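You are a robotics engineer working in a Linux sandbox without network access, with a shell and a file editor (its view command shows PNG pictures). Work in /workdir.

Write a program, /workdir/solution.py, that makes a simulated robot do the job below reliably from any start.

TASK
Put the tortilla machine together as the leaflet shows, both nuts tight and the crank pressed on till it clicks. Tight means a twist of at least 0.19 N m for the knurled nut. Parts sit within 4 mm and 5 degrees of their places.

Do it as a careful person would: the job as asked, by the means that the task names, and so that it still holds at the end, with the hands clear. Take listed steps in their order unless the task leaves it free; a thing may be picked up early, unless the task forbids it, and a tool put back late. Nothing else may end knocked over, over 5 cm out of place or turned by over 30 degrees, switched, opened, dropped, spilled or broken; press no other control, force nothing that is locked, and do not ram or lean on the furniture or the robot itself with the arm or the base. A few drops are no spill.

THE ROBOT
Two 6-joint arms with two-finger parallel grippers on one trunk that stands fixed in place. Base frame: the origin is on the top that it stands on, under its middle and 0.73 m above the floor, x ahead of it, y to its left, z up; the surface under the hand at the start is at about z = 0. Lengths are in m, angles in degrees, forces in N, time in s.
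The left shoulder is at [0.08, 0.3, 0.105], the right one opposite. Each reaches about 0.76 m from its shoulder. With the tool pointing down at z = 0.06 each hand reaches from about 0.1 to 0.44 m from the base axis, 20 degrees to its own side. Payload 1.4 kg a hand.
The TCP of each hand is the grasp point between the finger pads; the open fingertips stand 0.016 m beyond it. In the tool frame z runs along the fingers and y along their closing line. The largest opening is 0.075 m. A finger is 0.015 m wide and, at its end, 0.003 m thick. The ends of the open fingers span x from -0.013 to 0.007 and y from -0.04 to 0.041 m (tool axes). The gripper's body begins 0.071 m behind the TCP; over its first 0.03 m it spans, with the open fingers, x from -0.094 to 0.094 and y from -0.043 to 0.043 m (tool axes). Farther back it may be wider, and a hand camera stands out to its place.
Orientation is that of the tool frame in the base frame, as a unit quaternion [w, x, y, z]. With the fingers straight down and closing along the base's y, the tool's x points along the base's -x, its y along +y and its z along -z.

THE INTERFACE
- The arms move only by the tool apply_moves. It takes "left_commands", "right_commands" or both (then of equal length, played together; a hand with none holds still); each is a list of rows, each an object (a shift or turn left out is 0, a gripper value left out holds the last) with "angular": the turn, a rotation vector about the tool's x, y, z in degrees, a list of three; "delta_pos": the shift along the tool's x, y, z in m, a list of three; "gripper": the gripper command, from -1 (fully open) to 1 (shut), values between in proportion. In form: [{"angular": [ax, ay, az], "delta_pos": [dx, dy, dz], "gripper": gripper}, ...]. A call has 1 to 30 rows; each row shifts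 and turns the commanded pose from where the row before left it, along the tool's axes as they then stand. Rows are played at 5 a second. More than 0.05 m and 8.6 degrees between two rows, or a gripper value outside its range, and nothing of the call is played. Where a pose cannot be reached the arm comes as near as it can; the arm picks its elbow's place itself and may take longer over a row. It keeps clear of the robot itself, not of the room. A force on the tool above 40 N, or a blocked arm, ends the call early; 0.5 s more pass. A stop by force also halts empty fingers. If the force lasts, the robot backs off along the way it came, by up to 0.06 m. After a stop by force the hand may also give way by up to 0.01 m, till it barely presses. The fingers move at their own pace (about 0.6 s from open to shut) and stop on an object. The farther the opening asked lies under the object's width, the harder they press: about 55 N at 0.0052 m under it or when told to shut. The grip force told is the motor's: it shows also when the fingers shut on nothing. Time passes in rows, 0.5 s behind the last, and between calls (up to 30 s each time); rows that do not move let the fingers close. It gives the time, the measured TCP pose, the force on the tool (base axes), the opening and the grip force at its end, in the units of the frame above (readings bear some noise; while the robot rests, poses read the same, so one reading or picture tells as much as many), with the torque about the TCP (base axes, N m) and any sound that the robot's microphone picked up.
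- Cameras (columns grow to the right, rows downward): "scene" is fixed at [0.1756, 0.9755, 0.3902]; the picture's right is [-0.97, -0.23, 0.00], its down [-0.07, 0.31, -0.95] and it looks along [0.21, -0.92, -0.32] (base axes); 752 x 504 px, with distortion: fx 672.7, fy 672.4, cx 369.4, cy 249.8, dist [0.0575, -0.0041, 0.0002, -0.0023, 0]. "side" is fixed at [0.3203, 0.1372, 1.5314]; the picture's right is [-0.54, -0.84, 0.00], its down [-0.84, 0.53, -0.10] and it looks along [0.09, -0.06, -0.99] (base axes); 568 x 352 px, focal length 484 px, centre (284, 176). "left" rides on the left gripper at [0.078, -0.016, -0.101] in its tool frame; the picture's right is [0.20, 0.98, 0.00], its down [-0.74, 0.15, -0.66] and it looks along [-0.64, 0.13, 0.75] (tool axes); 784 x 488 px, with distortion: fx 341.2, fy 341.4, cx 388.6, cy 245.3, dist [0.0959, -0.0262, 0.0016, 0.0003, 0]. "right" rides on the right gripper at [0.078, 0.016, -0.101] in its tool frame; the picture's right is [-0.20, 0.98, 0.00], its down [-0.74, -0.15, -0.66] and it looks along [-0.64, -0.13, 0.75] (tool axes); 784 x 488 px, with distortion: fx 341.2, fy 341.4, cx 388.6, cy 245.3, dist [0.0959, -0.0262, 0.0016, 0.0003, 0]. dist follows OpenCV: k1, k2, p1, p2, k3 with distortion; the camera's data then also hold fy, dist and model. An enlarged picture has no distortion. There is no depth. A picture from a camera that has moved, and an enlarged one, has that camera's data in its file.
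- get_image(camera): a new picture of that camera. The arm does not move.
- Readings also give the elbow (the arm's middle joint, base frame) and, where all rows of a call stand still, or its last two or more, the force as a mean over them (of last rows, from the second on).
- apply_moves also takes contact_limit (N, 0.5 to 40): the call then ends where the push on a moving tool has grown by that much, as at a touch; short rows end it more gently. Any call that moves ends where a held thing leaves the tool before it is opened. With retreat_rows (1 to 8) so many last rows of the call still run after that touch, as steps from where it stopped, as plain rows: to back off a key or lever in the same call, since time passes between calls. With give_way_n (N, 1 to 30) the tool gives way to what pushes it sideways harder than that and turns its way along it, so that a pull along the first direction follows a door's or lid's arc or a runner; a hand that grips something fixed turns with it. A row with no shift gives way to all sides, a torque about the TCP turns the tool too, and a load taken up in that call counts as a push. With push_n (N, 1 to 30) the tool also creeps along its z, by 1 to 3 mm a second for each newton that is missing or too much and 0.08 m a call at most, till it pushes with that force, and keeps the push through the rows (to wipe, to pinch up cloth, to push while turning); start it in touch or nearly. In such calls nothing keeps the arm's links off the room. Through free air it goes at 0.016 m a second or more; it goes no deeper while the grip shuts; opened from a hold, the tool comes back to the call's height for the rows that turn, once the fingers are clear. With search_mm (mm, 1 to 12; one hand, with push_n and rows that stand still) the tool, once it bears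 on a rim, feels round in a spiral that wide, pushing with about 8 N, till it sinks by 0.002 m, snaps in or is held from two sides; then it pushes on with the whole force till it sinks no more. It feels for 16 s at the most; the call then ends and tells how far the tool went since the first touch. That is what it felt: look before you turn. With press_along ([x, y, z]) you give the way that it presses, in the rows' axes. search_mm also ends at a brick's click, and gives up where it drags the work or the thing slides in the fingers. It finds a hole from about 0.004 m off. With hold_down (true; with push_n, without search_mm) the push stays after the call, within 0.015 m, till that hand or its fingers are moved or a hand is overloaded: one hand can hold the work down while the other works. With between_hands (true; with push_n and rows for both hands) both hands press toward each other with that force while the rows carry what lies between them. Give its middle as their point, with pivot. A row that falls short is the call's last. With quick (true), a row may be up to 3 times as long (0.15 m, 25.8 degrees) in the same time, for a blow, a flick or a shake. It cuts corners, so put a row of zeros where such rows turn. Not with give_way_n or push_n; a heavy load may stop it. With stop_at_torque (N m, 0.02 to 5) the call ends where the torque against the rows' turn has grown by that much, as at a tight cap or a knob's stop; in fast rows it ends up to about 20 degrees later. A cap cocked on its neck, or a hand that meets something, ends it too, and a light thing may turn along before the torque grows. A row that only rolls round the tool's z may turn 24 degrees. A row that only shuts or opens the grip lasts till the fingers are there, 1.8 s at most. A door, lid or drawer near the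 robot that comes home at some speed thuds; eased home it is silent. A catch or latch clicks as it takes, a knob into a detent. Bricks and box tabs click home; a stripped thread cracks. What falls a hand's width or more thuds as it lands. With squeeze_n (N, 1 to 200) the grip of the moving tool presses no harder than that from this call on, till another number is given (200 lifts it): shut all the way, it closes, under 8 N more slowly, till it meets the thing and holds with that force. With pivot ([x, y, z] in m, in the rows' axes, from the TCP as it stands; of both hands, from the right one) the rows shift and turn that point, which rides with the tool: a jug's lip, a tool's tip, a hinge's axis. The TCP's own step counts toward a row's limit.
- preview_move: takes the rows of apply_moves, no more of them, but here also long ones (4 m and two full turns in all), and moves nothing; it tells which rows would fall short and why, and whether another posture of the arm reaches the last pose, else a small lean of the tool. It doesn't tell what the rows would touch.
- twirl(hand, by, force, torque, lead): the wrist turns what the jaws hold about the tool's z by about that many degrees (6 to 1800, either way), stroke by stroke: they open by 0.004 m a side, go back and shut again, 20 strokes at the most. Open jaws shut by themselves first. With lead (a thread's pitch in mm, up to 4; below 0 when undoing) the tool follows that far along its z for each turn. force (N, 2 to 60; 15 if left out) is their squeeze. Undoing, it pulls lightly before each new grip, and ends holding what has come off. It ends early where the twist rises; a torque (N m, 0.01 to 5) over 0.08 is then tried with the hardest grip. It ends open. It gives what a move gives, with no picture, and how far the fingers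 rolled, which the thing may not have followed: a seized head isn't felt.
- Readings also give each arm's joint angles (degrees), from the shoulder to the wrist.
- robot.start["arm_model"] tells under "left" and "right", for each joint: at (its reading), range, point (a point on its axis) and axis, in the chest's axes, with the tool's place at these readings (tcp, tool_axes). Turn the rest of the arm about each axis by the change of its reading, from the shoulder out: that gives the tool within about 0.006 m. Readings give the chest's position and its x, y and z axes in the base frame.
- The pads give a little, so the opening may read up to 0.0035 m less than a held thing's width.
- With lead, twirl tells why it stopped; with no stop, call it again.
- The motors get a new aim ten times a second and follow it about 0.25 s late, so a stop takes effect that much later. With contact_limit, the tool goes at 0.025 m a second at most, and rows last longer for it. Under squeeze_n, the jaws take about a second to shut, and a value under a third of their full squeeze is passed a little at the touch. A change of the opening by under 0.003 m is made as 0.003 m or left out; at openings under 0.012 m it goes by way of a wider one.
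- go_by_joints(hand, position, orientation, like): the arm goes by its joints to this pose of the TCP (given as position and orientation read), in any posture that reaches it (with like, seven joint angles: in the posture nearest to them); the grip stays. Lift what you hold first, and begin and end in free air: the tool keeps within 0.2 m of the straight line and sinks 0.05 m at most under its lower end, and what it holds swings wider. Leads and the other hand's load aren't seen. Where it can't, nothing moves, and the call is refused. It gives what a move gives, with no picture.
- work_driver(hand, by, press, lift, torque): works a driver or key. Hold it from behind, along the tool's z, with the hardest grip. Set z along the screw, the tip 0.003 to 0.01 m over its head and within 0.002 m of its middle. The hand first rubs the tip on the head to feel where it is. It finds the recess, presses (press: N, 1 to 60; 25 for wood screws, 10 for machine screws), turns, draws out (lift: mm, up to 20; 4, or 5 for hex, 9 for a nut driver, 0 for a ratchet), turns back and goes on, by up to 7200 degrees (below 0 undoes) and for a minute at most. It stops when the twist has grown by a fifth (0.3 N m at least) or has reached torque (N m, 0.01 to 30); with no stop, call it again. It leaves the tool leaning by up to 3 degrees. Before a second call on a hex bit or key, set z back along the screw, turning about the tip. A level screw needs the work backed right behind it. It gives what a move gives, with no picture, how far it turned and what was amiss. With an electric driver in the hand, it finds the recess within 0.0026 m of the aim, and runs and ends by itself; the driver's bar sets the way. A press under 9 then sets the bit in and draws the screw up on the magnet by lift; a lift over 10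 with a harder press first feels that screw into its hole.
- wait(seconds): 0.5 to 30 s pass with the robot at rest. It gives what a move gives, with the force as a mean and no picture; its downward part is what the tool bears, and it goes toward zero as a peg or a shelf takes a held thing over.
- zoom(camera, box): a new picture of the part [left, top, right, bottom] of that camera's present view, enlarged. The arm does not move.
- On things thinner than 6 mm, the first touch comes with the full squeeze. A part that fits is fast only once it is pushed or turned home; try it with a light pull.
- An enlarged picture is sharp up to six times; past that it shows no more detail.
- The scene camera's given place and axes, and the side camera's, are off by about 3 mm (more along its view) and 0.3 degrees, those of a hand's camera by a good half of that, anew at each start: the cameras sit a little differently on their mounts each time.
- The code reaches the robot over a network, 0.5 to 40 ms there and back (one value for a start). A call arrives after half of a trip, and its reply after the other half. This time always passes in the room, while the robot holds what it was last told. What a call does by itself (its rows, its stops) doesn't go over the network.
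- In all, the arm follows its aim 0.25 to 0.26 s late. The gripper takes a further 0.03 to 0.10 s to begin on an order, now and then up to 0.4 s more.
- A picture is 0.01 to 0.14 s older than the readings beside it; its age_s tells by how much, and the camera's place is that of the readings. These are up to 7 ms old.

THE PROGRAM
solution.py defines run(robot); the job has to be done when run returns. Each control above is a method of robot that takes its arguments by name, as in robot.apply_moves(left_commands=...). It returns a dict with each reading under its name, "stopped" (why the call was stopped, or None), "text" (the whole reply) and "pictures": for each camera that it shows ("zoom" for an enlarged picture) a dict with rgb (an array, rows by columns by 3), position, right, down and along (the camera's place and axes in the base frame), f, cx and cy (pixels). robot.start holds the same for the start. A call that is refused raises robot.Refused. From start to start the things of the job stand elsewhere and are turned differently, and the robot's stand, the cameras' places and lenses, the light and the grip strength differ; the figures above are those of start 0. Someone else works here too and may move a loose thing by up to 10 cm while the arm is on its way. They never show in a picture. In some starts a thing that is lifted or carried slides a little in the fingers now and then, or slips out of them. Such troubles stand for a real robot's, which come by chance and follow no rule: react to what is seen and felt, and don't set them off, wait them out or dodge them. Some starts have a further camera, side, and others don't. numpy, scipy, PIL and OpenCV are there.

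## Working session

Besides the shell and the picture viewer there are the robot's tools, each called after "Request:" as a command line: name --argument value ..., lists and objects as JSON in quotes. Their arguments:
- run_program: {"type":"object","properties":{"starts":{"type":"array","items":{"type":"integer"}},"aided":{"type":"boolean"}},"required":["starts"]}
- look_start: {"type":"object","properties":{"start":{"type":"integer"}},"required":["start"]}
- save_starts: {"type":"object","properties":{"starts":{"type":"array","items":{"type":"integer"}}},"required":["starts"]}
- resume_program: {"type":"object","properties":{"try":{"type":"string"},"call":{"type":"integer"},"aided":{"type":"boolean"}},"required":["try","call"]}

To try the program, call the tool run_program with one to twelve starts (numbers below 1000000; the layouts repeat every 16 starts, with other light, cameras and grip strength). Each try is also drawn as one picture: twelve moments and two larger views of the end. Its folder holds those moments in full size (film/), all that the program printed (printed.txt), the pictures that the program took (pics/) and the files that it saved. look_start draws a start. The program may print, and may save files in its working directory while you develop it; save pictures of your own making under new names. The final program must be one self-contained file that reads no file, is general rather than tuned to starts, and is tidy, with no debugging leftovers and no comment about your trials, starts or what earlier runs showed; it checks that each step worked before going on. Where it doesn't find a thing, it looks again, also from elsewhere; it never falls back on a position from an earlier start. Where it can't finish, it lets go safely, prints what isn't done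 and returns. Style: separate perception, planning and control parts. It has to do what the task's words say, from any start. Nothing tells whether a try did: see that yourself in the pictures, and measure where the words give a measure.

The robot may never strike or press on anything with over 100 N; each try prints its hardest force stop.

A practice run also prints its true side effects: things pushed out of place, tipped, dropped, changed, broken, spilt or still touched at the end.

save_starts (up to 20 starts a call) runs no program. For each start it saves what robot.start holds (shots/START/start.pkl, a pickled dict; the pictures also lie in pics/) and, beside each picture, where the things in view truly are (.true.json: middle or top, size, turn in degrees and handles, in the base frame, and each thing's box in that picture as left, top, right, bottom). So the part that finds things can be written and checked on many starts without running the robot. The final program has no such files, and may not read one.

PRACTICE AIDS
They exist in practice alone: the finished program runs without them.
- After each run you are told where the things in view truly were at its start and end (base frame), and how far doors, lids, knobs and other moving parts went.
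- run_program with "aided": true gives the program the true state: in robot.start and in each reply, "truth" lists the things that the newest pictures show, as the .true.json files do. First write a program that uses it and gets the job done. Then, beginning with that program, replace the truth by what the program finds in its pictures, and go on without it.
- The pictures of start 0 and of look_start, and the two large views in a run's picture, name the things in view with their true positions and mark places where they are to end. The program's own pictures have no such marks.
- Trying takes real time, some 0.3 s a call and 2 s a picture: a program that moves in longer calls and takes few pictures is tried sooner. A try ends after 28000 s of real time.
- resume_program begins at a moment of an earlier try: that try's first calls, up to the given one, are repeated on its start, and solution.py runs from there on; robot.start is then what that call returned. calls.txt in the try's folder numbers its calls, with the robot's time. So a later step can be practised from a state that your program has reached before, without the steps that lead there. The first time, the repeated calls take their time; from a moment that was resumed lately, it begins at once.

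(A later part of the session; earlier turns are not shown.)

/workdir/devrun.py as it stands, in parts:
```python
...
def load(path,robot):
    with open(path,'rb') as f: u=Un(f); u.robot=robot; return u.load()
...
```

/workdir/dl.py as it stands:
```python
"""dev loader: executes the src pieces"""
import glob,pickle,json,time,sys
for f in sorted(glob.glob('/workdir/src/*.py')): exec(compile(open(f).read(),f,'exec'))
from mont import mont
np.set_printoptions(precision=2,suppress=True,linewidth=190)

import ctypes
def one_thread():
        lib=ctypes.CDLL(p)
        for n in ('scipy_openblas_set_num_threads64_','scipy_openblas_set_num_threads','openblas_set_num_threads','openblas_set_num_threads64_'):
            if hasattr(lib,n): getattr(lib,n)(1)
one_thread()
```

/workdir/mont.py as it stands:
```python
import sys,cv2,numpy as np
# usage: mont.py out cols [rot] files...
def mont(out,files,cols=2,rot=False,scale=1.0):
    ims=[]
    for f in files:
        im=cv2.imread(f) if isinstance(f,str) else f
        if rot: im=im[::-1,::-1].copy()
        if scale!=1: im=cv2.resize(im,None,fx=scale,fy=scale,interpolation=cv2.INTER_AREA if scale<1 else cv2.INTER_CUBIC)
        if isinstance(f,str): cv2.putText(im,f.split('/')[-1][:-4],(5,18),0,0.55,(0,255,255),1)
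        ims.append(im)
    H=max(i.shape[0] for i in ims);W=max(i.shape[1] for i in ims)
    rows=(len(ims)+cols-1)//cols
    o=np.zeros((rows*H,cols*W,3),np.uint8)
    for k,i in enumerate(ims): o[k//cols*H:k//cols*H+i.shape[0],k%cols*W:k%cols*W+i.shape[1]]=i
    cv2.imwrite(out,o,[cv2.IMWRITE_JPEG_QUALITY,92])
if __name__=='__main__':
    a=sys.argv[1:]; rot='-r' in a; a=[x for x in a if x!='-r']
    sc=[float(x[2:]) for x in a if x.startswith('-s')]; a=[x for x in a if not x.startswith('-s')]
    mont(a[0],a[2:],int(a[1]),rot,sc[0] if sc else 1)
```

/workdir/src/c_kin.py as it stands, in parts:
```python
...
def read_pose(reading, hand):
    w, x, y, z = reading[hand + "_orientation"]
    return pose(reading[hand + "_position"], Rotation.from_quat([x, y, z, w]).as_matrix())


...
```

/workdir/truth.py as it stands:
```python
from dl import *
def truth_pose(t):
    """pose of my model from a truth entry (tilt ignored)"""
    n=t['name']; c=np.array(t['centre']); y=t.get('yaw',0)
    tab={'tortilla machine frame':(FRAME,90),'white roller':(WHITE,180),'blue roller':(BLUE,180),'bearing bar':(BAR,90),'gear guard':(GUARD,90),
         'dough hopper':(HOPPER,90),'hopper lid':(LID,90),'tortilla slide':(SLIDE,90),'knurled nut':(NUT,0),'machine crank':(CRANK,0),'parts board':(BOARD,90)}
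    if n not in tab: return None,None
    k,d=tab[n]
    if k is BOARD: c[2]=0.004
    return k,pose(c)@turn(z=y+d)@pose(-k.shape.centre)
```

```bash
cd /workdir && cat src/e_world.py src/f_sight.py
```

```text
# =============================================================================
# Perception: where arms, cameras and things are believed to be
# =============================================================================

class Body:
    """Something with an uncertain place in its parent's axes (no parent: the base frame)."""

    def __init__(self, cells, place, parent=None, kind=None):
        self.cells, self.place, self.parent, self.kind = cells, place, parent, kind

    @property
    def pose(self):
        return self.place if self.parent is None else self.parent.pose @ self.place

    def rates(self, size):
        """The body's twist for a change of each of the filter's values."""
        out = np.zeros((6, size)) if self.parent is None else adjoint(inverse(self.place)) @ self.parent.rates(size)
        out[:, self.cells] += np.eye(6)
        return out

    def correct(self, change):
        self.place = self.place @ from_twist(change[self.cells])


class Tool(Body):
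    """A hand: its reading, bent by the joints' offsets and sag, shifted, and a small rest that drifts."""

    REST, PLAY = spread(1.2, 1.2, 1.2, 0.3, 0.3, 0.3), spread(0.3, 0.3, 0.3, 0.08, 0.08, 0.08)
    BEND, OFFSET = np.diag([1.0, 1.0, 1.0, 9.0, 9.0, 9.0] + [0.5] * 5), np.eye(3) * (15 * MM) ** 2

    def __init__(self, hand, extend, reading):
        super().__init__(extend(self.REST), np.eye(4))
        self.hand, self.opening = hand, reading[hand + "_opening"]
        self.bend, self.bend_cells = np.zeros(11), extend(self.BEND)
        self.offset, self.offset_cells = np.zeros(3), extend(self.OFFSET)
        self.q = joints_for(hand, read_pose(reading, hand))

    @property
    def pose(self):
        return self.pose_at(self.q)

    def true_joints(self, q):
        return q + bending(q) @ self.bend

    def pose_at(self, q):
        return pose(self.offset) @ forward(self.hand, self.true_joints(q)) @ self.place

    def joints_at(self, tools):
        """The joint readings at which the tool truly has that pose, or those poses."""
        true = joints_for(self.hand, pose(-self.offset) @ tools @ inverse(self.place))
        return true - bending(true - bending(true) @ self.bend) @ self.bend

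    def rates(self, size):
        out = super().rates(size)
        out[:, self.bend_cells] = joint_twists(self.hand, self.true_joints(self.q)) @ bending(self.q)
        out[:3, self.offset_cells] = self.pose[:3, :3].T
        return out

    def correct(self, change):
        super().correct(change)
        self.bend, self.offset = self.bend + change[self.bend_cells], self.offset + change[self.offset_cells]


class World:
    """A Kalman filter over both arms, their cameras and all things found."""

    FLOOR = spread(0.15, 0.15, 0.15, 0.12, 0.12, 0.12)

    def __init__(self, start):
        self.cov, self.bodies, self.things = np.zeros((0, 0)), [], []
        self.tools, self.cameras, self.told_mounts = {}, {}, {}
        for hand in HANDS:
            tool = Tool(hand, self.extend, start)
            mount = inverse(read_pose(start, hand)) @ camera_pose(start["pictures"][hand])
            self.tools[hand], self.told_mounts[hand] = tool, mount
            self.cameras[hand] = Body(self.extend(spread(1.5, 1.5, 2, 0.2, 0.2, 0.2)), mount, tool)
            self.bodies += [tool, self.cameras[hand]]
            self.learn(None, tool, Match(tool.pose, np.linalg.inv(spread(4, 4, 4, 30, 30, 30))))

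    def extend(self, cov):
        old = len(self.cov)
        self.cov = np.pad(self.cov, (0, len(cov)))
        self.cov[old:, old:] = cov
        return slice(old, len(self.cov))

    def add(self, kind, place, cov, parent=None):
        thing = Body(self.extend(cov), place, parent, kind)
        self.bodies.append(thing)
        self.things.append(thing)
        return thing

    def forget(self, thing):
        self.things = [other for other in self.things if thing not in (other, other.parent)]

    def all(self, kind):
        return [thing for thing in self.things if thing.kind is kind]

    def follow(self, hand, read):
        """Takes over a tool's pose as read; what was learnt of the hand's rest fades as it moves."""
        tool, q = self.tools[hand], joints_for(hand, read)
        if np.isnan(q).any():
            return
        travel = np.linalg.norm(q - tool.q)
        kept = np.exp(-(travel / 45) ** 1.5)
        tool.q, tool.place = q, from_twist(to_twist(tool.place) * kept)
        self.cov[tool.cells] *= kept
        self.cov[:, tool.cells] *= kept
        self.loosen(tool, (1 - kept ** 2) * Tool.REST + min(travel / 0.5, 1) ** 2 * Tool.PLAY)

    def follow_reply(self, reply):
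        for hand, tool in self.tools.items():
            self.follow(hand, read_pose(reply, hand))
            tool.opening = reply[hand + "_opening"]

    def follow_picture(self, hand, picture):
        self.follow(hand, camera_pose(picture) @ inverse(self.told_mounts[hand]))

    def loosen(self, body, cov):
        self.cov[body.cells, body.cells] += cov

    def reset(self, thing, place, cov, parent=None):
        thing.place, thing.parent = place, parent
        self.cov[thing.cells] = 0
        self.cov[:, thing.cells] = 0
        self.loosen(thing, cov)

    def attach(self, thing, parent):
        """Lets the thing go with another parent from where it is now."""
        place, rates = self.between(parent, thing)
        change = np.eye(len(self.cov))
        change[thing.cells] = rates
        thing.place, thing.parent, self.cov = place, parent, change @ self.cov @ change.T

    def between(self, outer, inner):
        """The pose of one body in the axes of another, and its rates."""
        if outer is None:
            return inner.pose, inner.rates(len(self.cov))
        place = inverse(outer.pose) @ inner.pose
        return place, inner.rates(len(self.cov)) - adjoint(inverse(place)) @ outer.rates(len(self.cov))

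    def doubt(self, outer, inner):
        rates = self.between(outer, inner)[1]
        return rates @ self.cov @ rates.T

    def surprise(self, outer, inner, found):
        """How many standard deviations a match lies from what was expected."""
        off = to_twist(inverse(self.between(outer, inner)[0]) @ found.place)
        weight = self._terms(outer, inner, found)[1]
        return np.sqrt(abs(off @ np.linalg.solve(np.eye(6) + weight @ self.doubt(outer, inner), weight @ off)))

    def learn(self, outer, inner, found):
        """Takes in a measured pose of one body in the axes of another."""
        total = np.zeros(len(self.cov))
        for _ in range(3):
            rates, weight, pull = self._terms(outer, inner, found)
            gain = self.cov @ rates.T @ np.linalg.inv(np.eye(6) + weight @ rates @ self.cov @ rates.T)
            change = gain @ (pull + weight @ rates @ total) - total
            total += change
            for body in self.bodies:
                body.correct(change)
        self.cov = self.cov - gain @ weight @ rates @ self.cov
        self.cov = (self.cov + self.cov.T) / 2

    def _terms(self, outer, inner, found):
        place, rates = self.between(outer, inner)
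        soften = np.linalg.inv(np.eye(6) + found.knowledge @ (self.FLOOR if inner.kind is None else inner.kind.floor))
        off = to_twist(inverse(place) @ found.place)
        return rates, soften @ found.knowledge, soften @ (found.knowledge @ off + found.pull)


# =============================================================================
# Perception: finding things and keeping track of them
# =============================================================================

TABLE = ((0.08, 0.66), (-0.72, 0.72))
WANTED = {FRAME: 1, SLIDE: 1, BLUE: 1, HOPPER: 1, GUARD: 1, WHITE: 1, LID: 1, BAR: 2, NUT: 2, CRANK: 1}
FIXED = (FRAME, BOARD, CRADLE, HOLDER)


@functools.lru_cache(maxsize=None)
def gripper_at(millimetres):
    return gripper_shape(millimetres * MM)


def in_level_axes(place, cov):
    """A covariance given in the base's axes, about the pose's origin, in the pose's own axes."""
    back = adjoint(pose(rotation=place[:3, :3].T))
    return back @ cov @ back.T


def first(entry):
    return entry[0]


def upright(place, height):
    return shift(*place[:2, 3], height) @ turn(z=heading(place))


def nearest_twin(kind, place, like):
    """Of the poses that look the same, the one nearest to another."""
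    if kind.axis is not None:
        swing = np.cross(like[:3, kind.axis], place[:3, kind.axis])
        angle = np.arctan2(np.linalg.norm(swing), like[:3, kind.axis] @ place[:3, kind.axis])
        return pose(place[:3, 3], turn(*np.degrees(angle) * unit(swing))[:3, :3] @ like[:3, :3])
    return min((place @ same for same in kind.same), key=lambda twin: gap(twin, like)[1])


class Sight:
    """Reads pictures into the world."""

    SURE, PROOF = 0.5, 0.12
    WINDOW = spread(8, 8, 8, 4, 4, 4)

    def __init__(self, world, start):
        self.world, self.casts, self.hints, self.stands = world, {hand: [] for hand in HANDS}, [], {}
        for hand in HANDS:
            self.calibrate(hand, start["pictures"][hand])

    def view(self, hand, picture):
        return View(picture, np.median(self.casts[hand], axis=0) if self.casts[hand] else (1, 1, 1))

    def calibrate(self, hand, picture):
        """The empty fingers show how the camera sits on the hand, and its colour cast."""
        world, view = self.world, View(picture)
        tool, camera = world.tools[hand], world.cameras[hand]
        fingers = gripper_shape(tool.opening)
        found = match(view, fingers, world.between(camera, tool)[0], world.doubt(camera, tool) + World.FLOOR)
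        if found.merit > self.SURE and world.surprise(camera, tool, found) < 5:
            world.learn(camera, tool, found)
        place = world.between(camera, tool)[0]
        spots = fingers.spots[facing_spots(fingers, inverse(place)[:3, 3])]
        colours = view.rgb[view.cells(carry(place, spots[in_sight(view, fingers, place, spots, ())]))] + 1.0
        self.casts[hand].append(np.median(colours / colours.mean(axis=1, keepdims=True), axis=0))

    def hands_before(self, hand):
        back = inverse(self.world.cameras[hand].pose)
        return [(gripper_at(round(tool.opening / MM)), back @ tool.pose, (0.7 if name == hand else 8) * MM)
                for name, tool in self.world.tools.items()]

    def things_before(self, camera, but=None):
        return [(thing.kind.shape, inverse(camera) @ thing.pose, 0.3 * MM) for thing in self.world.things
                if thing is not but and thing.kind is not BOARD]

    def track(self, hand, view, thing, slack=None, loose=None):
        """Matches a thing where it is expected; with slack, the thing or the loose body may have shifted that much."""
        world, camera = self.world, self.world.cameras[hand]
        shape, guess = thing.kind.shape, world.between(camera, thing)[0]
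        covers = self.hands_before(hand) + self.things_before(camera.pose, thing)
        cov = np.linalg.inv(np.linalg.inv(world.doubt(camera, thing) + 4 * thing.kind.floor) + np.linalg.inv(self.WINDOW))
        found = match(view, shape, guess, cov, covers)
        if slack is not None and found.length:
            lever = adjoint(inverse(world.between(loose or thing, thing)[0]))
            wide = max((match(view, shape, guess, cov + share * lever @ slack @ lever.T, covers) for share in (0.15, 1)),
                       key=lambda other: other.merit)
            if wide.merit > self.SURE and (wide.merit > found.merit + 0.05 or world.surprise(camera, thing, found) > 5):
                world.loosen(loose or thing, slack)
                found = wide
        if found.merit > 0.8 * self.SURE and world.surprise(camera, thing, found) < 6:
            world.learn(camera, thing, found)
            found.taken = True
        return found

    def track_all(self, hand, view, sought=None, slack=None):
        """Tracks the things in view, the frame first; returns the match of the one sought."""
        world, matches = self.world, {}
        camera = inverse(world.cameras[hand].pose)
        for thing in sorted(world.things, key=lambda thing: (thing.kind is not FRAME, thing is not sought,
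                                                             -thing.kind.shape.radius)):
            middle = carry(camera @ thing.pose, thing.kind.shape.centre)
            if thing is sought:
                matches[thing] = self.track(hand, view, thing, slack)
            elif thing.kind is FRAME and sought is not None:
                self.track(hand, view, thing, 4 * Tool.REST, world.tools[hand])
            elif np.linalg.norm(middle) < (0.5 if sought is None else 0.3) and middle[2] > 0:
                self.track(hand, view, thing)
        return matches.get(sought)

    def register(self, shots):
        """Places the cameras of earlier pictures by the things known so far."""
        world = self.world
        now = {hand: forward(hand, tool.q) for hand, tool in world.tools.items()}
        for shot in shots:
            world.follow(shot.hand, shot.read)
            self.track_all(shot.hand, shot.view)
            shot.camera, shot.doubt = world.cameras[shot.hand].pose, world.doubt(None, world.cameras[shot.hand])
        for hand, read in now.items():
            world.follow(hand, read)

    def discover(self, shots, kind, rests, area=TABLE):
        """Searches pictures for one more thing of a kind, and believes it if they agree on it."""
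        guesses = []
        for shot in shots:
            shot.covers = shot.hands + self.things_before(shot.camera)
            free = shot.view.free_of([cover[:2] for cover in shot.covers])
            guesses += [guess for rest in rests for guess in scan(shot.view, shot.camera, kind, rest, area, free)]
        guesses = [(score, place) for score, place in guesses if not self.taken(kind, place)]
        votes = [score + sum(s ** 3 for s, other in guesses if alike(kind, place, other, 1.6)) for score, place in guesses]
        chosen = []
        for k in np.argsort(votes)[::-1]:
            if len(chosen) < 3 + len(rests) and not any(alike(kind, guesses[k][1], other) for other in chosen):
                chosen.append(guesses[k][1])
        if not chosen:
            return None
        tilt = 0.3 if kind is FRAME or kind in STORED.values() else max(5, np.degrees(3.5 * MM / kind.shape.radius))
        best = max((verify(shots, kind, place, tilt) for place in chosen), key=first)
        if len(kind.same) == 1 and kind is not NUT:
            reverse = pose(best[1][:3, 3], turn(z=180)[:3, :3] @ best[1][:3, :3])
            best = max(best, verify(shots, kind, reverse, tilt), key=first)
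        if tilt > 1 and best[1][2, 2] > 0.9:
            middle = carry(best[1], kind.shape.centre)
            flat = shift(*middle[:2], 6 * MM) @ turn(z=heading(best[1])) @ kind.rests[0]
            evidence, *found = verify(shots, kind, flat, 0.7)
            best = max(best, (1.1 * evidence, *found), key=first)
        evidence, place, cov = best
        if evidence < self.PROOF or self.taken(kind, place):
            if evidence > 0:
                self.hints.append((evidence, kind, place))
            return None
        if kind is FRAME:
            return self.world.add(kind, upright(place, 0), spread(30, 30, 0.1, 0.05, 0.05, 10))
        return self.add(kind, place, 2 * cov + in_level_axes(place, spread(4, 4, 2, 0.2, 0.2, 1)))

    def add(self, kind, place, cov):
        """A new thing, as uncertain as the frame and by that much more."""
        frame = self.world.all(FRAME)[0]
        thing = self.world.add(kind, inverse(frame.pose) @ place, cov, frame)
        self.world.attach(thing, None)
        return thing

    def discover_boards(self, shots):
        """Finds the boards in a plan of the table that shows where the pictures saw wood."""
        step, (xs, ys) = 2.5 * MM, TABLE
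        grid = np.stack(np.meshgrid(np.arange(*xs, step), np.arange(*ys, step), [8 * MM]), axis=-1)[:, :, 0]
        votes = []
        for shot in shots:
            shot.covers = shot.hands + self.things_before(shot.camera)
            seen = carry(inverse(shot.camera), grid)
            cells = shot.view.cells(seen)
            shown = shot.view.free_of([cover[:2] for cover in shot.covers])[cells] & (seen[..., 2] > 0.05)
            votes.append(shown * (2 * shot.view.tone("wood")[cells] - 1) / np.sum(seen ** 2, axis=-1))
        plan = np.tanh(np.sum(votes, axis=0) / 10).astype(np.float32)
        half = int(BOARD.shape.radius / step) + 1
        outline = BOARD.shape.corners[[0, 2, 6, 4]]
        masks = [cv2.fillConvexPoly(np.zeros((2 * half + 1,) * 2, np.float32),
                                    np.round(carry(turn(z=yaw), outline)[:, :2] / step + half).astype(np.int32), 1)
                 for yaw in range(0, 180, 3)]
        scores = np.array([cv2.filter2D(plan, -1, mask / mask.sum(), borderType=cv2.BORDER_CONSTANT) for mask in masks])
        for _ in range(2):
            k, row, column = np.unravel_index(scores.argmax(), scores.shape)
            evidence, place, _ = verify(shots, BOARD, shift(*grid[row, column, :2]) @ turn(z=3 * k), 0.3)
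            if evidence > self.PROOF:
                self.add(BOARD, upright(place, 0), spread(4, 4, 0.1, 0.05, 0.05, 1))
            scores[:, np.linalg.norm(grid - grid[row, column], axis=-1) < 0.25] = -1

    def discover_stored(self, shots, kind):
        """Finds a part that stands in its holder, and notes the holder too."""
        thing = self.discover(shots, STORED[kind], STORED[kind].rests)
        if thing is not None:
            thing.kind = kind
            thing.place = upright(thing.place, thing.place[2, 3])
            self.stands[kind] = self.world.add(STANDS[kind], np.eye(4), World.FLOOR, thing)
        return thing

    def blindness(self, hand, q, point):
        """How poorly a point on the table is seen from those joint angles."""
        camera = self.world.tools[hand].pose_at(q) @ self.world.cameras[hand].place
        ray = carry(inverse(camera), np.r_[point[:2], 0.02])
        return np.linalg.norm(ray) + 0.4 * np.linalg.norm(unit(ray) - unit([0, -0.3, 1]))

    def missing(self):
        return [kind for kind, count in WANTED.items() for _ in range(count - len(self.world.all(kind)))]

    def discover_missing(self, shots, area=TABLE):
        """Searches the pictures for all that is not yet known, the plainest things first."""
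        for kind in self.missing():
            if kind is not FRAME and not self.world.all(FRAME):
                return
            thing = self.discover_stored(shots, kind) if kind in STANDS and kind not in self.stands else None
            for rests in (kind.rests[:1], kind.rests[1:]):
                if thing is None and rests:
                    thing = self.discover(shots, kind, rests, area)
            if thing is not None and kind in (FRAME, HOPPER) and area is TABLE:
                self.register(shots)
        if not self.world.all(BOARD):
            self.discover_boards(shots)
        self.register(shots)

    def taken(self, kind, place):
        """Whether a known thing already fills that place."""
        middle = carry(place, kind.shape.centre)
        return any(np.linalg.norm(carry(thing.pose, thing.kind.shape.centre) - middle)
                   < 0.35 * min(kind.shape.radius, thing.kind.shape.radius) + 4 * MM
                   for thing in self.world.things if thing.kind is not BOARD)


class Shot:
    """A picture kept for searching, with the camera's place and the hands that block it."""

    def __init__(self, sight, hand, view):
        world = sight.world
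        self.hand, self.view, self.read = hand, view, forward(hand, world.tools[hand].q)
        self.camera, self.doubt = world.cameras[hand].pose, world.doubt(None, world.cameras[hand])
        self.hands = self.covers = sight.hands_before(hand)


def verify(shots, kind, place, tilt):
    """Refines a guess picture by picture; returns the evidence for it, its pose and covariance."""
    cov, evidence = in_level_axes(place, spread(7, 7, 1 if kind in FIXED else 5, tilt, tilt, max(tilt, 7))), 0.0
    middle = carry(place, kind.shape.centre)
    offsets = [carry(inverse(shot.camera), middle) for shot in shots]
    ranks = [np.linalg.norm(offset) + np.hypot(*offset[:2]) for offset in offsets]
    for k in np.argsort(ranks)[:7]:
        shot, back = shots[k], inverse(shots[k].camera)
        lever = adjoint(inverse(place) @ shot.camera)
        blur = lever @ shot.doubt @ lever.T + World.FLOOR
        found = match(shot.view, kind.shape, back @ place, cov + blur, shot.covers)
        whole = 7 * kind.shape.radius * shot.view.focus[0] / 0.3
        evidence += (found.merit - 0.45) * ramp(found.length, 0.1 * whole, 0.7 * whole)
        if found.merit > 0.4:
            soften = np.linalg.inv(np.eye(6) + found.knowledge @ blur)
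            pull = soften @ (found.knowledge @ to_twist(inverse(back @ place) @ found.place) + found.pull)
            cov = np.linalg.inv(np.linalg.inv(cov) + soften @ found.knowledge)
            place = place @ from_twist(cov @ pull)
    return evidence, place, (cov + cov.T) / 2
```

```bash
cd /workdir && cat ovs.py && ls runs/019_start8/ov | tr '\n' ' ' | cut -c1-700; ls runs/019_start8/pics | head -5; cat devtools.py | head -60
```

```text
import sys,cv2,numpy as np,glob
run=glob.glob('runs/%s*'%sys.argv[1])[0]; ims=[]
crop='c' in sys.argv
for n in [a for a in sys.argv[2:] if a.isdigit()]:
    im=cv2.imread('%s/ov/%04d.jpg'%(run,int(n)))
    if crop: im=cv2.resize(im[120:420,160:640],(784,488),interpolation=cv2.INTER_CUBIC)
    cv2.putText(im,n,(5,20),0,0.7,(255,0,255),2); ims.append(im)
while len(ims)%2 and len(ims)>1: ims.append(ims[0]*0)
cv2.imwrite('v/a.jpg',ims[0] if len(ims)==1 else np.vstack([np.hstack(ims[i:i+2]) for i in range(0,len(ims),2)]))
0004.jpg 0006.jpg 0008.jpg 0010.jpg 0012.jpg 0014.jpg 0016.jpg 0018.jpg 0020.jpg 0022.jpg 0024.jpg 0026.jpg 0028.jpg 0030.jpg 0032.jpg 0034.jpg 0036.jpg 0038.jpg 0043.jpg 0045.jpg 0048.jpg 0057.jpg 0060.jpg 0062.jpg 0064.jpg 0066.jpg 0068.jpg 0074.jpg 0077.jpg 0081.jpg 0091.jpg 0094.jpg 0096.jpg 0098.jpg 0100.jpg 0106.jpg 0108.jpg 0111.jpg 0114.jpg 0123.jpg 0126.jpg 0128.jpg 0130.jpg 0132.jpg 0138.jpg 0140.jpg 0142.jpg 0145.jpg 0152.jpg 0155.jpg 0157.jpg 0159.jpg 0165.jpg 0169.jpg 0173.jpg 0180.jpg 0184.jpg 0186.jpg 0192.jpg 0195.jpg 0200.jpg 0208.jpg 0215.jpg 0222.jpg 0229.jpg 0244.jpg 0246.jpg 0251.jpg 0253.jpg 0257.jpg 0261.jpg 0264.jpg 0266.jpg 0274.jpg 0281.jpg 0288.jpg 0298.jpg 0309.jp
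000_left.json
000_left.png
000_right.json
000_right.png
000_scene.json
from truth import *
def overlay(view,items,rot=True):
    """items: (shape, place in camera, colour)"""
    im=view.rgb[...,::-1].copy(); S=16
    for shape,place,col in items:
        ch=facing_edges(shape,inverse(place)[:3,3]); ch=ch[in_sight(view,shape,place,shape.points[ch],())]
        for p in view.pixels(carry(place,shape.points[ch])):
            cv2.circle(im,(int(p[0]*S),int(p[1]*S)),8,col,-1,cv2.LINE_AA,4)
    return im[::-1,::-1].copy() if rot else im
def world_overlay(world,hand,view):
    back=inverse(world.cameras[hand].pose)
    return overlay(view,[(t.kind.shape,back@t.pose,(0,255,0)) for t in world.things]+[(gripper_shape(world.tools[hand].opening),back@world.tools[hand].pose,(0,255,255))])
def compare(world,tr):
    items=[truth_pose(t) for t in tr]; out=[]
    for k,T in items:
        if k is None: continue
        c=[t for t in world.all(k)]
        if not c: out.append('%s MISSING'%k.name); continue
        d=lambda t:carry(t.pose,k.shape.centre)-carry(T,k.shape.centre)
        t=min(c,key=lambda t:np.linalg.norm(d(t)))
        out.append('%s %s %.0f'%(k.name.split()[-1] if 'roller' not in k.name else k.name[:4],(d(t)*1e3).round().astype(int),gap(nearest_twin(k,T,t.pose),t.pose)[1])+(' !!!' if np.linalg.norm(d(t))>0.015 else ''))
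    return '; '.join(out)
def truth_list(s):
    T={}
    for f in glob.glob(f'/workdir/shots/{s%16}/pics/*.true.json'):
        j=json.load(open(f)); j=j['things'] if isinstance(j,dict) else j
        for t in j:
            if 'centre' in t: T[t['name'],tuple(t['centre'])]=t
    out=list(T.values())
    if s%16==14 and sum(t['name']=='knurled nut' for t in out)<2: out.append({'name':'knurled nut','centre':[0.289,0.1,0.016],'yaw':0})
    return out
def survey_log(s): return pickle.load(open(glob.glob(f'/workdir/runs/01[45]_start{s}/log.pkl')[0],'rb'))
```

```bash
cd /workdir && cat src/b_models.py && cat src/c_kin.py
```

```text
# =============================================================================
# Models: the parts (in millimetres) and how the leaflet puts them together
# =============================================================================
# The machine's axes: origin on the table midway between the side walls, x from the
# open front to the back stop, y along the rollers toward the gears, z up.

SIDES = (-1, 1)
WALL_Y, WALL_TOP, SLOT_X, AXLE_Z = 68.4, 105.0, 23.55, 79.8
BAR_TOP, STUD_TOP = 112.8, 123.0


def span(side, a, b):
    return sorted((side * a, side * b))


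def chamfered(xs, ys, z0, z1, cut, length, *tone):
    """A block whose end at z1 is cut back by cut over the given length."""
    inner = [(low + cut, high - cut) for low, high in (xs, ys)]
    return tapered([(xs, ys, z0), (xs, ys, z1 - np.sign(z1 - z0) * length), (*inner, z1)], *tone)


def frame_shape():
    solids = [box((-74.8, 74.8), (-79.2, 104.4), (0, 11.8), "red"), box((58.7, 66.5), (-62.1, 62.1), (11.8, 25.2), "red")]
    for side in SIDES:
        wall = span(side, 62.4, 74.4)
        solids.append(box((-50, 50), wall, (11.8, 74.8), "red"))
        solids += [chamfered(xs, wall, 74.8, WALL_TOP, 0.85, 3.2, "red")
                   for xs in ((-50, -29.35), (-17.8, 17.8), (29.35, 50))]
        solids.append(turned(2, [(WALL_TOP, 2.9), (STUD_TOP - 1, 2.9), (STUD_TOP, 2.1)],
                             centre=(0, side * WALL_Y), sides=16))
        solids.append(box(span(side, 53.9, 60.1), (86.6, 103.5), (11.8, 49.7), "red"))
        solids += [box(span(side, 46.1, 53.9), ys, (11.8, 49.7), "red") for ys in ((86.6, 92.5), (97.7, 103.5))]
    return Shape(solids)


def roller_shape(tone, shaft_end):
    return Shape([turned(1, [(-60, 21.5), (-58.5, 23), (58.5, 23), (60, 21.5)], tone, sides=32),
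                  turned(1, [(shaft_end, 4.2), (shaft_end + 1, 4.95), (78, 4.95)], sides=16),
                  turned(1, [(78, 23.2), (85.5, 23.2)], "brass", sides=20)], spacing=2 * MM)


def cradle_shape():
    ends = [span(side, 63, 72.8) for side in SIDES]
    return Shape([box((-11.9, 11.9), ys, (-27, -5), "wood") for ys in ends]
                 + [box(span(side, 5.7, 11.9), ys, (-5, 3.6), "wood") for ys in ends for side in SIDES])


def bar_shape():
    feet = [chamfered(span(side, 18.55, 28.45), (-5.65, 5.65), 18.9, 0, 0.7, 1.7, "brass") for side in SIDES]
    return Shape([box((-50, 50), (-9, 9), (18.9, 26.7), "steel")] + feet,
                 [(2, (x, 0), 4.0, z, facing) for x in (-40, 0, 40) for z, facing in ((26.7, 1), (18.9, -1))],
                 spacing=1.5 * MM)


def nut_shape():
    return Shape([turned(2, [(4.9, 12.4), (15, 12.4)], "brass", sides=32), turned(2, [(0, 7.05), (4.9, 7.05)], "brass")],
                 [(2, (0, 0), 3.3, 15, 1), (2, (0, 0), 3.3, 0, -1)], spacing=1.2 * MM)


def guard_shape():
    return Shape([box((-53, 53), (-2, 2), (0, 98.6), "yellow"), box((-44.1, 44.1), (-10, -2), (95.1, 98.6), "yellow")],
                 spacing=2 * MM)


def holder_shape():
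    return Shape([box((-34.8, 34.8), span(side, 2.5, 10.6), (0, 24), "wood") for side in SIDES])


def hopper_shape():
    solids = []
    for side in SIDES:
        end, length = span(side, 48.05, 51.05), (-48.05, 48.05)
        solids += [box(span(side, 33.9, 36.9), length, (28, 52), "steel"), box((-36.9, 36.9), end, (28, 52), "steel"),
                   box((-39.8, 39.8), end, (11.1, 28), "steel"),
                   tapered([((-26, 26), end, 11.1), ((-20, 20), end, 2.1)], "steel"),
                   tapered([(span(side, 33.9, 36.9), length, 28), (span(side, 17, 20), length, 2.1)], "steel"),
                   box(span(side, 35, 45), (-74, 74), (8, 11.1), "steel")]
        solids += [turned(2, [(0, 1.8), (1.5, 3), (8, 3)], centre=(side * 40, y), sides=16) for y in (-68.2, 68.2)]
    return Shape(solids, spacing=2 * MM)


def lid_shape():
    return Shape([box((-38, 38), (-52, 52), (7.8, 12), "brown"),
                  chamfered((-33, 33), (-47.3, 47.3), 7.8, 0, 1.5, 1.5, "brown"),
                  turned(2, [(12, 9.85), (24, 9.85)], "brown"),
                  turned(2, [(24, 9.85), (28.3, 12.7), (33.2, 12.3), (34, 11)], "brown")], spacing=2 * MM)


def slide_shape():
    return Shape([box((-62, 62), (-60.5, 60.5), (0, 4), "white"), box((59, 62), (-57.5, 57.5), (4, 10.4), "white"),
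                  chamfered((-61.8, -56), (-19.2, 19.2), 4, 29.5, 1, 1, "black")]
                 + [box((-62, 62), span(side, 57.5, 60.5), (4, 10.4), "white") for side in SIDES], spacing=2 * MM)


def crank_shape():
    """Origin in the mouth of the bore, the arm along x."""
    return Shape([turned(1, [(-26, 10.05), (0, 10.05)], "steel"), box((0, 54), (-25.2, -20.4), (-5.7, 5.7), "steel"),
                  turned(1, [(-26.4, 7), (-20.4, 7)], "brown", centre=(52.2, 0)),
                  turned(1, [(-66, 9), (-65, 10), (-29.4, 10), (-26.4, 7)], "brown", centre=(52.2, 0))],
                 [(1, (0, 0), 5.45, 0, 1)], spacing=1.5 * MM)


def gripper_shape(opening):
    """The fingers and the slide behind them, in the tool's axes."""
    layers = (((-6, 5.8), (0, 2.95), 15.5), ((-27, 7.3), (0, 6.55), -12.1),
              ((-44.3, 7.2), (1.6, 14.6), -31.6), ((-62, 7.5), (2.3, 21.4), -48.5))
    solids = [box((-90, 10), (-60, 60), (-78, -52), outline=False)]
    for side in SIDES:
        half = opening / MM / 2
        placed = [(xs, span(side, half + a, half + b), z) for xs, (a, b), z in layers]
        solids += [tapered(placed[k:k + 2], "black") for k in range(3)]
        solids.append(box((-90, 9.5), span(side, half + 1.3, half + 22.4), (-60, -48.5), outline=False))
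    return Shape(solids, spacing=1.5 * MM)


def at(x=0.0, y=0.0, z=0.0):
    return shift(x * MM, y * MM, z * MM)


class Kind:
    """A kind of part: its shape, the turns that leave it the same, the ways it can lie, and the least error of a match."""

    def __init__(self, name, shape, same=(), lies=(), axis=None):
        self.name, self.shape, self.axis = name, shape, axis
        self.same = [np.eye(4), *same]
        self.rests = [self.resting(way) for way in (np.eye(4), *lies)]
        levers = np.sqrt(np.sum(shape.half_size ** 2) - shape.half_size ** 2)
        about = adjoint(pose(shape.centre))
        self.floor = about @ spread(0.15, 0.15, 0.15, *np.degrees(0.3 * MM / levers)) @ about.T

    def resting(self, way):
        """The pose of the part turned that way, its middle over the origin, on the plane z = 0."""
        middle = carry(way, self.shape.centre)
        return shift(-middle[0], -middle[1], -carry(way, self.shape.corners)[:, 2].min()) @ way


HALF_TURN = [turn(z=180)]
FRAME = Kind("frame", frame_shape())
BOARD = Kind("board", Shape([box((-125, 125), (-150, 150), (0, 8), "wood")], spacing=5 * MM), HALF_TURN)
CRADLE = Kind("cradle", cradle_shape())
HOLDER = Kind("holder", holder_shape())
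WHITE = Kind("white roller", roller_shape("white", -99.5), axis=1)
BLUE = Kind("blue roller", roller_shape("blue", -77.5), axis=1)
BAR = Kind("bearing bar", bar_shape(), HALF_TURN, [turn(x=80), turn(x=180)])
NUT = Kind("nut", nut_shape(), lies=[turn(x=25), turn(x=50), turn(x=85), turn(x=180)], axis=2)
GUARD = Kind("gear guard", guard_shape(), lies=[turn(x=-90), turn(x=85)])
HOPPER = Kind("hopper", hopper_shape(), HALF_TURN, [turn(y=79), turn(x=180)])
LID = Kind("lid", lid_shape(), HALF_TURN, [turn(y=139)])
SLIDE = Kind("slide", slide_shape(), lies=[turn(y=171)])
CRANK = Kind("crank", crank_shape(), lies=[turn(x=180)])

STANDS = {WHITE: CRADLE, BLUE: CRADLE, GUARD: HOLDER}
STORED = {kind: Kind(kind.name, Shape(kind.shape.solids + stand.shape.solids)) for kind, stand in STANDS.items()}


# =============================================================================
# Models: the arms
# =============================================================================

LIMITS = np.array([[-148, 148], [-88, 118], [2, 175], [-88, 88], [2, 178], [-118, 118]], float)
UPPER_ARM, FOREARM, WRIST, TOOL = 0.264, (0.245, 0.06), 0.074, (0.044, 0.0, 0.1663)


def side_of(hand):
    return 1 if hand == "left" else -1


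def arm_base(hand):
    return np.array([0.06, 0.3 * side_of(hand), 0.105])


def arm_frames(hand, q):
    """Poses of shoulder, elbow, the two wrist joints and the tool at joint angles q (degrees)."""
    side = side_of(hand)
    shoulder = pose(arm_base(hand)) @ turn(z=-side * q[0]) @ shift(0.02) @ turn(y=q[1])
    elbow = shoulder @ shift(z=UPPER_ARM) @ turn(y=q[2] - 90)
    bend = elbow @ shift(FOREARM[0], 0, FOREARM[1]) @ turn(y=q[3])
    swivel = bend @ shift(WRIST) @ turn(z=side * (q[4] - 90)) @ turn(y=90)
    return shoulder, elbow, bend, swivel, swivel @ turn(z=-side * q[5]) @ shift(*TOOL)


def forward(hand, q):
    return arm_frames(hand, q)[-1]


def joints_for(hand, tools):
    """Joint angles (degrees) for one tool pose or a stack of them; NaN where out of reach."""
    side, axes = side_of(hand), tools[..., :3, :3]
    wrist = tools[..., :3, 3] - axes @ TOOL - arm_base(hand)
    yaw = np.arctan2(wrist[..., 1], wrist[..., 0])
    cos, sin = np.cos(yaw)[..., None], np.sin(yaw)[..., None]
    ahead = cos * axes[..., 0, :] + sin * axes[..., 1, :]
    across, up = cos * axes[..., 1, :] - sin * axes[..., 0, :], axes[..., 2, :]
    dip = np.arctan2(-up[..., 2], ahead[..., 2])
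    reach = np.hypot(wrist[..., 0], wrist[..., 1]) - 0.02 - WRIST * np.cos(dip)
    height = wrist[..., 2] + WRIST * np.sin(dip)
    far = np.hypot(reach, height)
    corner = (UPPER_ARM ** 2 + far ** 2 - np.hypot(*FOREARM) ** 2) / (2 * UPPER_ARM * far)
    lean = np.arctan2(reach, height) - np.arccos(np.where(np.abs(corner) < 0.995, corner, np.nan))
    slope = (np.arctan2(UPPER_ARM * np.cos(lean) - height, reach - UPPER_ARM * np.sin(lean))
             + np.arctan2(FOREARM[1], FOREARM[0]))
    normal = np.sin(dip)[..., None] * ahead + np.cos(dip)[..., None] * up
    roll = np.arctan2(normal[..., 1], -normal[..., 0])
    swing = np.arcsin(np.clip(across[..., 2], -1, 1))
    return np.degrees(np.stack([-side * yaw, lean, slope - lean + np.pi / 2, dip - slope,
                                np.pi / 2 + side * swing, -side * roll], axis=-1))


def slack(q):
    """Degrees left to the nearest joint limit."""
    return np.nan_to_num(np.minimum(q - LIMITS[:, 0], LIMITS[:, 1] - q).min(axis=-1), nan=-99.0)


def joint_twists(hand, q):
    """The tool's twist, in its own axes, for one degree of each joint."""
    back = inverse(forward(hand, q))
    return np.array([to_twist(back @ forward(hand, q + 0.01 * step)) * 100 for step in np.eye(6)]).T


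def bending(q):
    """How the joints' offsets and their sag under the links' weight add to the angles read."""
    lean, slope, dip = np.moveaxis(np.radians(np.cumsum(q[..., 1:4], axis=-1) - [0, 104, 90]), -1, 0)
    out = np.zeros(q.shape + (11,))
    out[..., :6] = np.eye(6)
    out[..., 1, 6] = np.sin(lean)
    out[..., 1, 7] = out[..., 2, 8] = np.cos(slope)
    out[..., 2, 9] = out[..., 3, 10] = np.cos(dip)
    return out


def read_pose(reading, hand):
    w, x, y, z = reading[hand + "_orientation"]
    return pose(reading[hand + "_position"], Rotation.from_quat([x, y, z, w]).as_matrix())


def camera_pose(picture):
    left, _, right = np.linalg.svd(np.c_[picture["right"], picture["down"], picture["along"]])
    return pose(picture["position"], left @ right)
```

```bash
cd /workdir && python ovs.py 019 126 169 195 200 229 251 c
```

```text
(no output)
```

View /workdir/v/a.jpg

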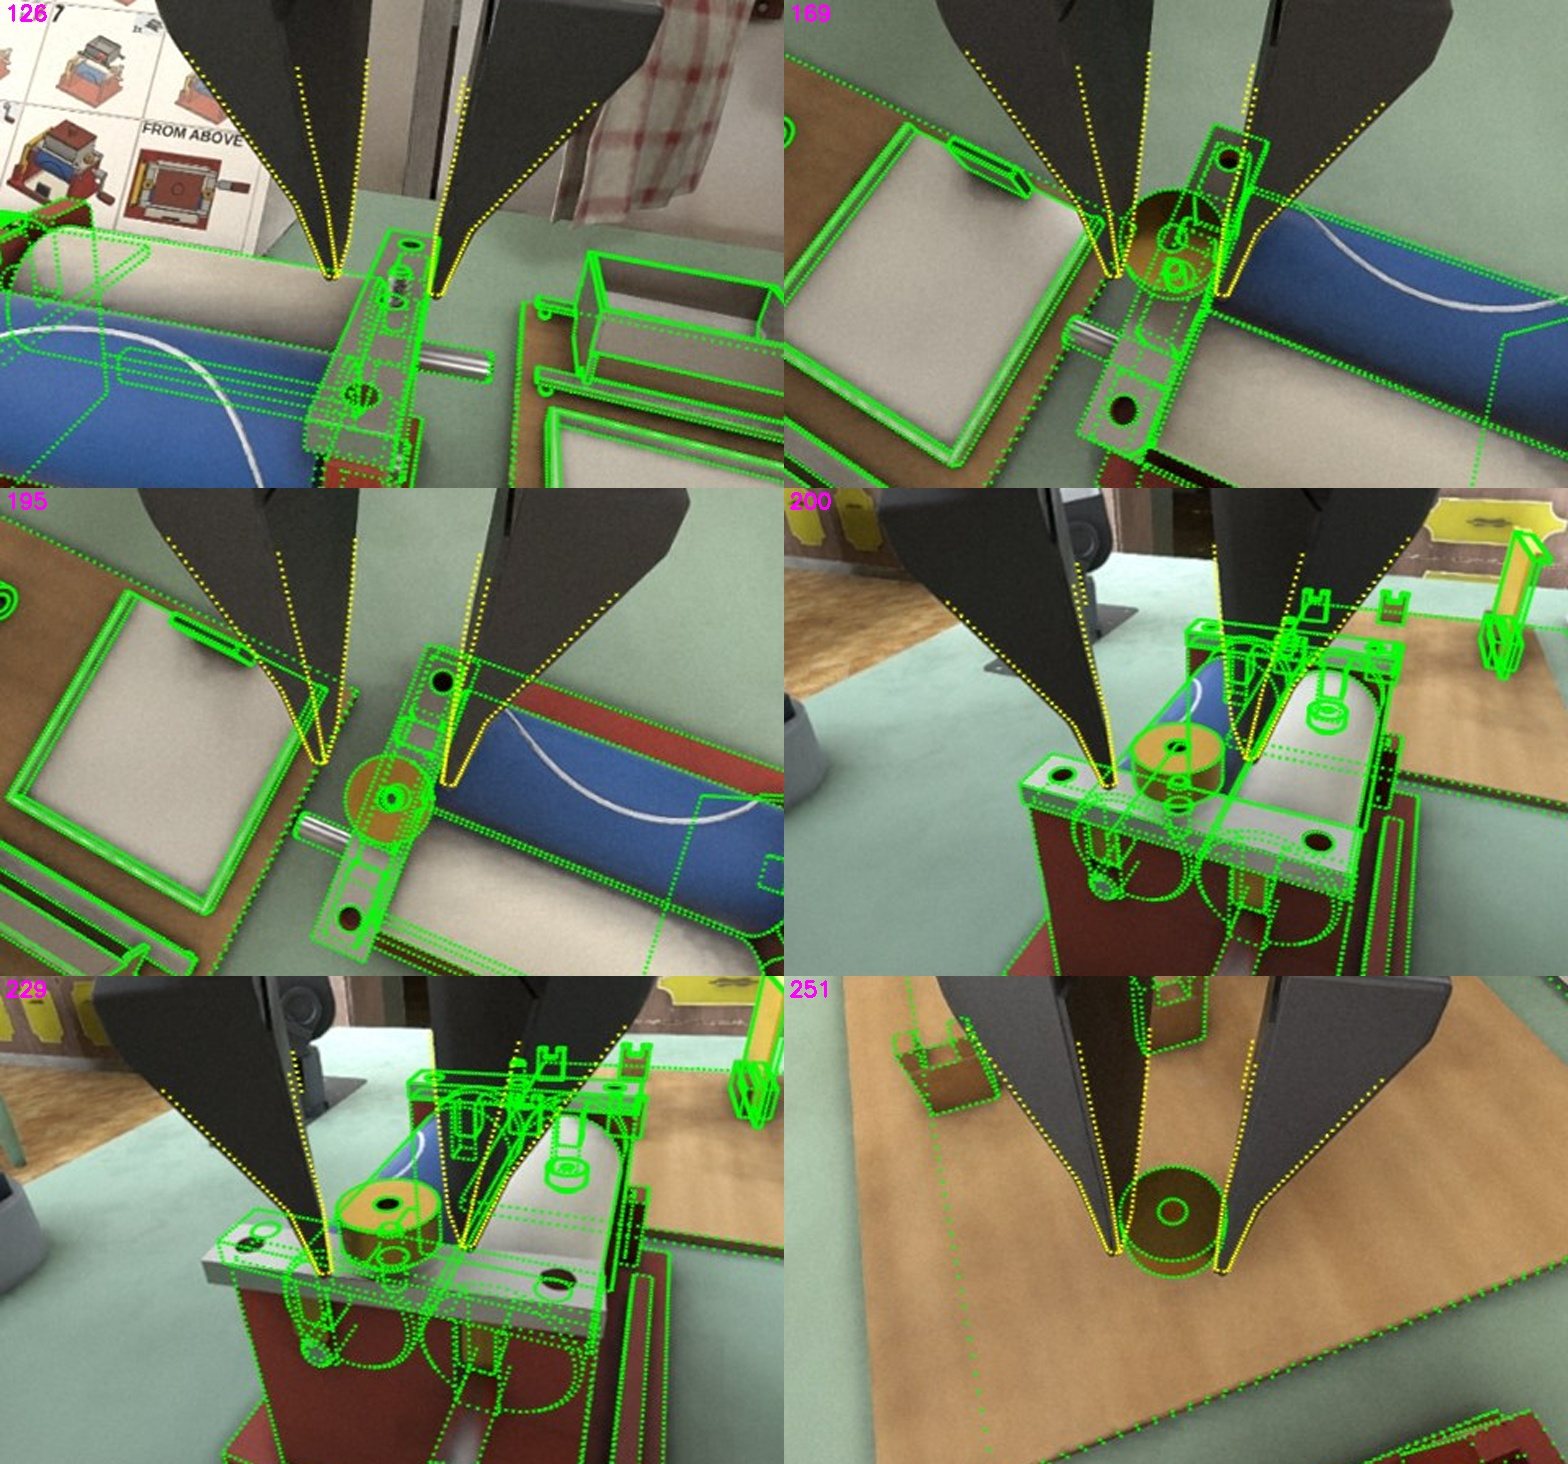

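```bash
cd /workdir && python ovs.py 019 208 215 222 298 c && python - <<'E'
import pickle,numpy as np
from dl import *
f=open('runs/019_start8/moves.pkl','rb')
while True:
    try: n,k,rep,held=pickle.load(f)
    except EOFError: break
    if 200<n<240 or 266<n<306:
        h='right' if n<240 else 'left'
        T=read_pose(rep,h); print(n,len(k[h+'_commands']),np.round(T[:3,3]*1e3,1),'lean %.0f'%np.degrees(np.arccos(-T[2,2])),np.round(rep[h+'_joint angles']),rep[h+'_contact_force'],rep[h+'_wrist_torque'][2]) if n%2 or n>230 and n<240 else 0
E
```

```text
201 4 [330.  -45.1 138.8] lean 21 [ 41.  24.   0.  72.  84.  69. -83.] [-4.0, -2.5, -3.2] -0.01
203 12 [331.4 -47.8 134.7] lean 21 [ 40.  23.   0.  73.  83.  69. -83.] [-1.6, -1.1, -1.0] -0.01
205 12 [331.3 -47.2 135. ] lean 21 [ 40.  23.   0.  73.  83.  69. -83.] [1.0, 1.5, 0.1] -0.01
207 12 [331.5 -46.6 134.4] lean 21 [ 40.  23.   0.  73.  83.  69. -83.] [1.1, 0.9, 0.8] -0.05
209 16 [322.8 -33.8 135.2] lean 22 [ 49.  22.   0.  76.  80. 112.  80.] [-2.6, -3.2, 0.4] 0.04
211 16 [322.7 -34.  135.1] lean 23 [ 49.  21.   0.  76.  79. 112.  80.] [-3.9, -6.1, 0.9] 0.07
213 16 [323.1 -34.  134.8] lean 22 [ 49.  21.   0.  76.  79. 112.  80.] [0.3, -2.1, 0.2] 0.02
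217 12 [329.8 -47.5 134.2] lean 21 [ 40.  23.   0.  74.  83.  69. -83.] [-1.8, -0.7, -1.5] -0.01
219 12 [329.4 -45.9 132.8] lean 21 [ 40.  23.   0.  74.  83.  69. -83.] [-1.8, -0.5, -0.5] -0.02
221 12 [331.1 -45.8 133.4] lean 21 [ 40.  23.   0.  74.  83.  69. -83.] [4.1, 3.8, 2.5] -0.03
223 16 [323.3 -34.3 133.9] lean 23 [ 49.  21.   0.  76.  79. 112.  80.] [-1.0, -2.6, -0.8] 0.02
225 16 [323.3 -34.7 133.8] lean 23 [ 49.  21.   0.  77.  78. 112.  80.] [-1.6, -0.8, 0.6] 0.0
227 16 [323.4 -34.4 133.1] lean 23 [ 49.  21.   0.  77.  78. 112.  79.] [0.5, 0.4, 0.0] 0.03
231 12 [329.6 -46.1 131.6] lean 21 [ 40.  23.   0.  74.  82.  69. -83.] [-2.0, -0.9, -1.1] -0.02
232 9 [325.2 -44.6 131.5] lean 21 [ 42.  15.   0.  86.  66.  74. -45.] [1.3, 0.2, 0.7] 0.01
233 8 [321.9 -42.2 131.3] lean 21 [44. 11.  0. 91. 57. 89. -2.] [1.7, 1.2, 2.3] 0.08
234 8 [321.3 -37.8 131.9] lean 22 [ 48.  14.   0.  87.  63. 105.  40.] [-1.5, -2.8, 0.1] 0.1
235 7 [323.6 -34.4 132.3] lean 23 [ 49.  21.   0.  77.  78. 113.  78.] [-4.2, -8.0, 0.2] 0.35
236 12 [329.7 -46.3 131.4] lean 21 [ 40.  23.   0.  75.  82.  69. -83.] [-2.1, -0.1, -0.7] 0.0
237 9 [326.  -42.5 131.5] lean 21 [ 42.  15.   0.  85.  66.  74. -46.] [1.3, 0.4, 2.1] 0.27
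238 8 [323.8 -40.5 131.2] lean 22 [44. 11.  0. 91. 56. 89. -5.] [1.0, -0.4, 0.1] 0.55
239 2 [323.5 -40.  131.5] lean 22 [45. 11.  0. 91. 56. 89. -5.] [4.8, 3.0, 3.1] 0.04
267 5 [324.5  99.2 136.9] lean 15 [ 37.  14.   0.  85.  82. 105.  88.] [-1.1, 0.8, -0.5] 0.03
269 13 [323.5  98.9 137.4] lean 16 [ 38.  14.   0.  84.  82. 106.  88.] [0.5, -0.1, -0.3] -0.09
271 13 [323.3  99.  136.9] lean 16 [ 38.  14.   0.  84.  82. 106.  89.] [1.2, -1.4, 1.5] 0.01
273 13 [323.8  98.4 136.1] lean 16 [ 38.  14.   0.  85.  82. 106.  88.] [-0.5, 1.1, 0.3] 0.01
275 17 [332.1 104.8 135.5] lean 13 [ 37.  13.   0.  86.  78.  78. -80.] [-1.6, 0.8, 0.1] 0.04
277 17 [332.2 105.  135.3] lean 13 [ 37.  13.   0.  87.  78.  78. -80.] [-0.1, 0.0, 0.4] 0.05
279 17 [332.5 105.4 133.9] lean 12 [ 37.  13.   0.  87.  78.  78. -80.] [-0.8, -0.4, -0.8] 0.0
283 13 [323.9  99.5 134.1] lean 16 [ 38.  15.   0.  85.  82. 106.  89.] [-1.2, 0.8, -1.2] -0.02
285 13 [322.2  98.9 133.2] lean 16 [ 38.  14.   0.  85.  82. 106.  89.] [-1.6, 3.1, -2.2] -0.06
287 13 [323.7  99.  132.3] lean 16 [ 38.  14.   0.  86.  81. 106.  88.] [-0.8, 2.0, -1.4] 0.01
289 17 [332.4 105.  131.6] lean 13 [ 37.  13.   0.  87.  77.  78. -79.] [-1.1, 0.3, -1.1] 0.04
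291 17 [332.4 105.2 131.6] lean 13 [ 37.  13.   0.  87.  77.  78. -80.] [-3.9, 1.5, 0.0] 0.02
293 10 [323.9 102.2 132.3] lean 15 [ 38.  11.   0.  90.  70. 102.  46.] [1.8, -3.1, 1.1] 0.04
295 8 [329.6 106.2 131.7] lean 13 [ 37.  10.   0.  91.  68.  83. -37.] [-2.1, 0.4, -1.0] 0.05
297 13 [324.1  99.1 131.8] lean 16 [ 38.  14.   0.  85.  81. 106.  89.] [2.4, 0.0, 0.0] -0.04
299 10 [324.6 103.  131.4] lean 15 [ 37.  11.   0.  90.  70. 102.  46.] [-3.9, 0.8, -4.3] 0.11
301 8 [329.7 105.6 131.1] lean 13 [ 37.  11.   0.  91.  68.  83. -37.] [-1.7, 1.0, 0.6] 0.04
303 13 [323.7  99.  130.8] lean 16 [ 38.  14.   0.  86.  81. 106.  89.] [0.4, -0.2, 0.9] -0.01
305 2 [328.7 103.6 130.6] lean 16 [ 37.  11.   0.  90.  70. 103.  49.] [-0.1, -1.9, 0.2] 0.14
```

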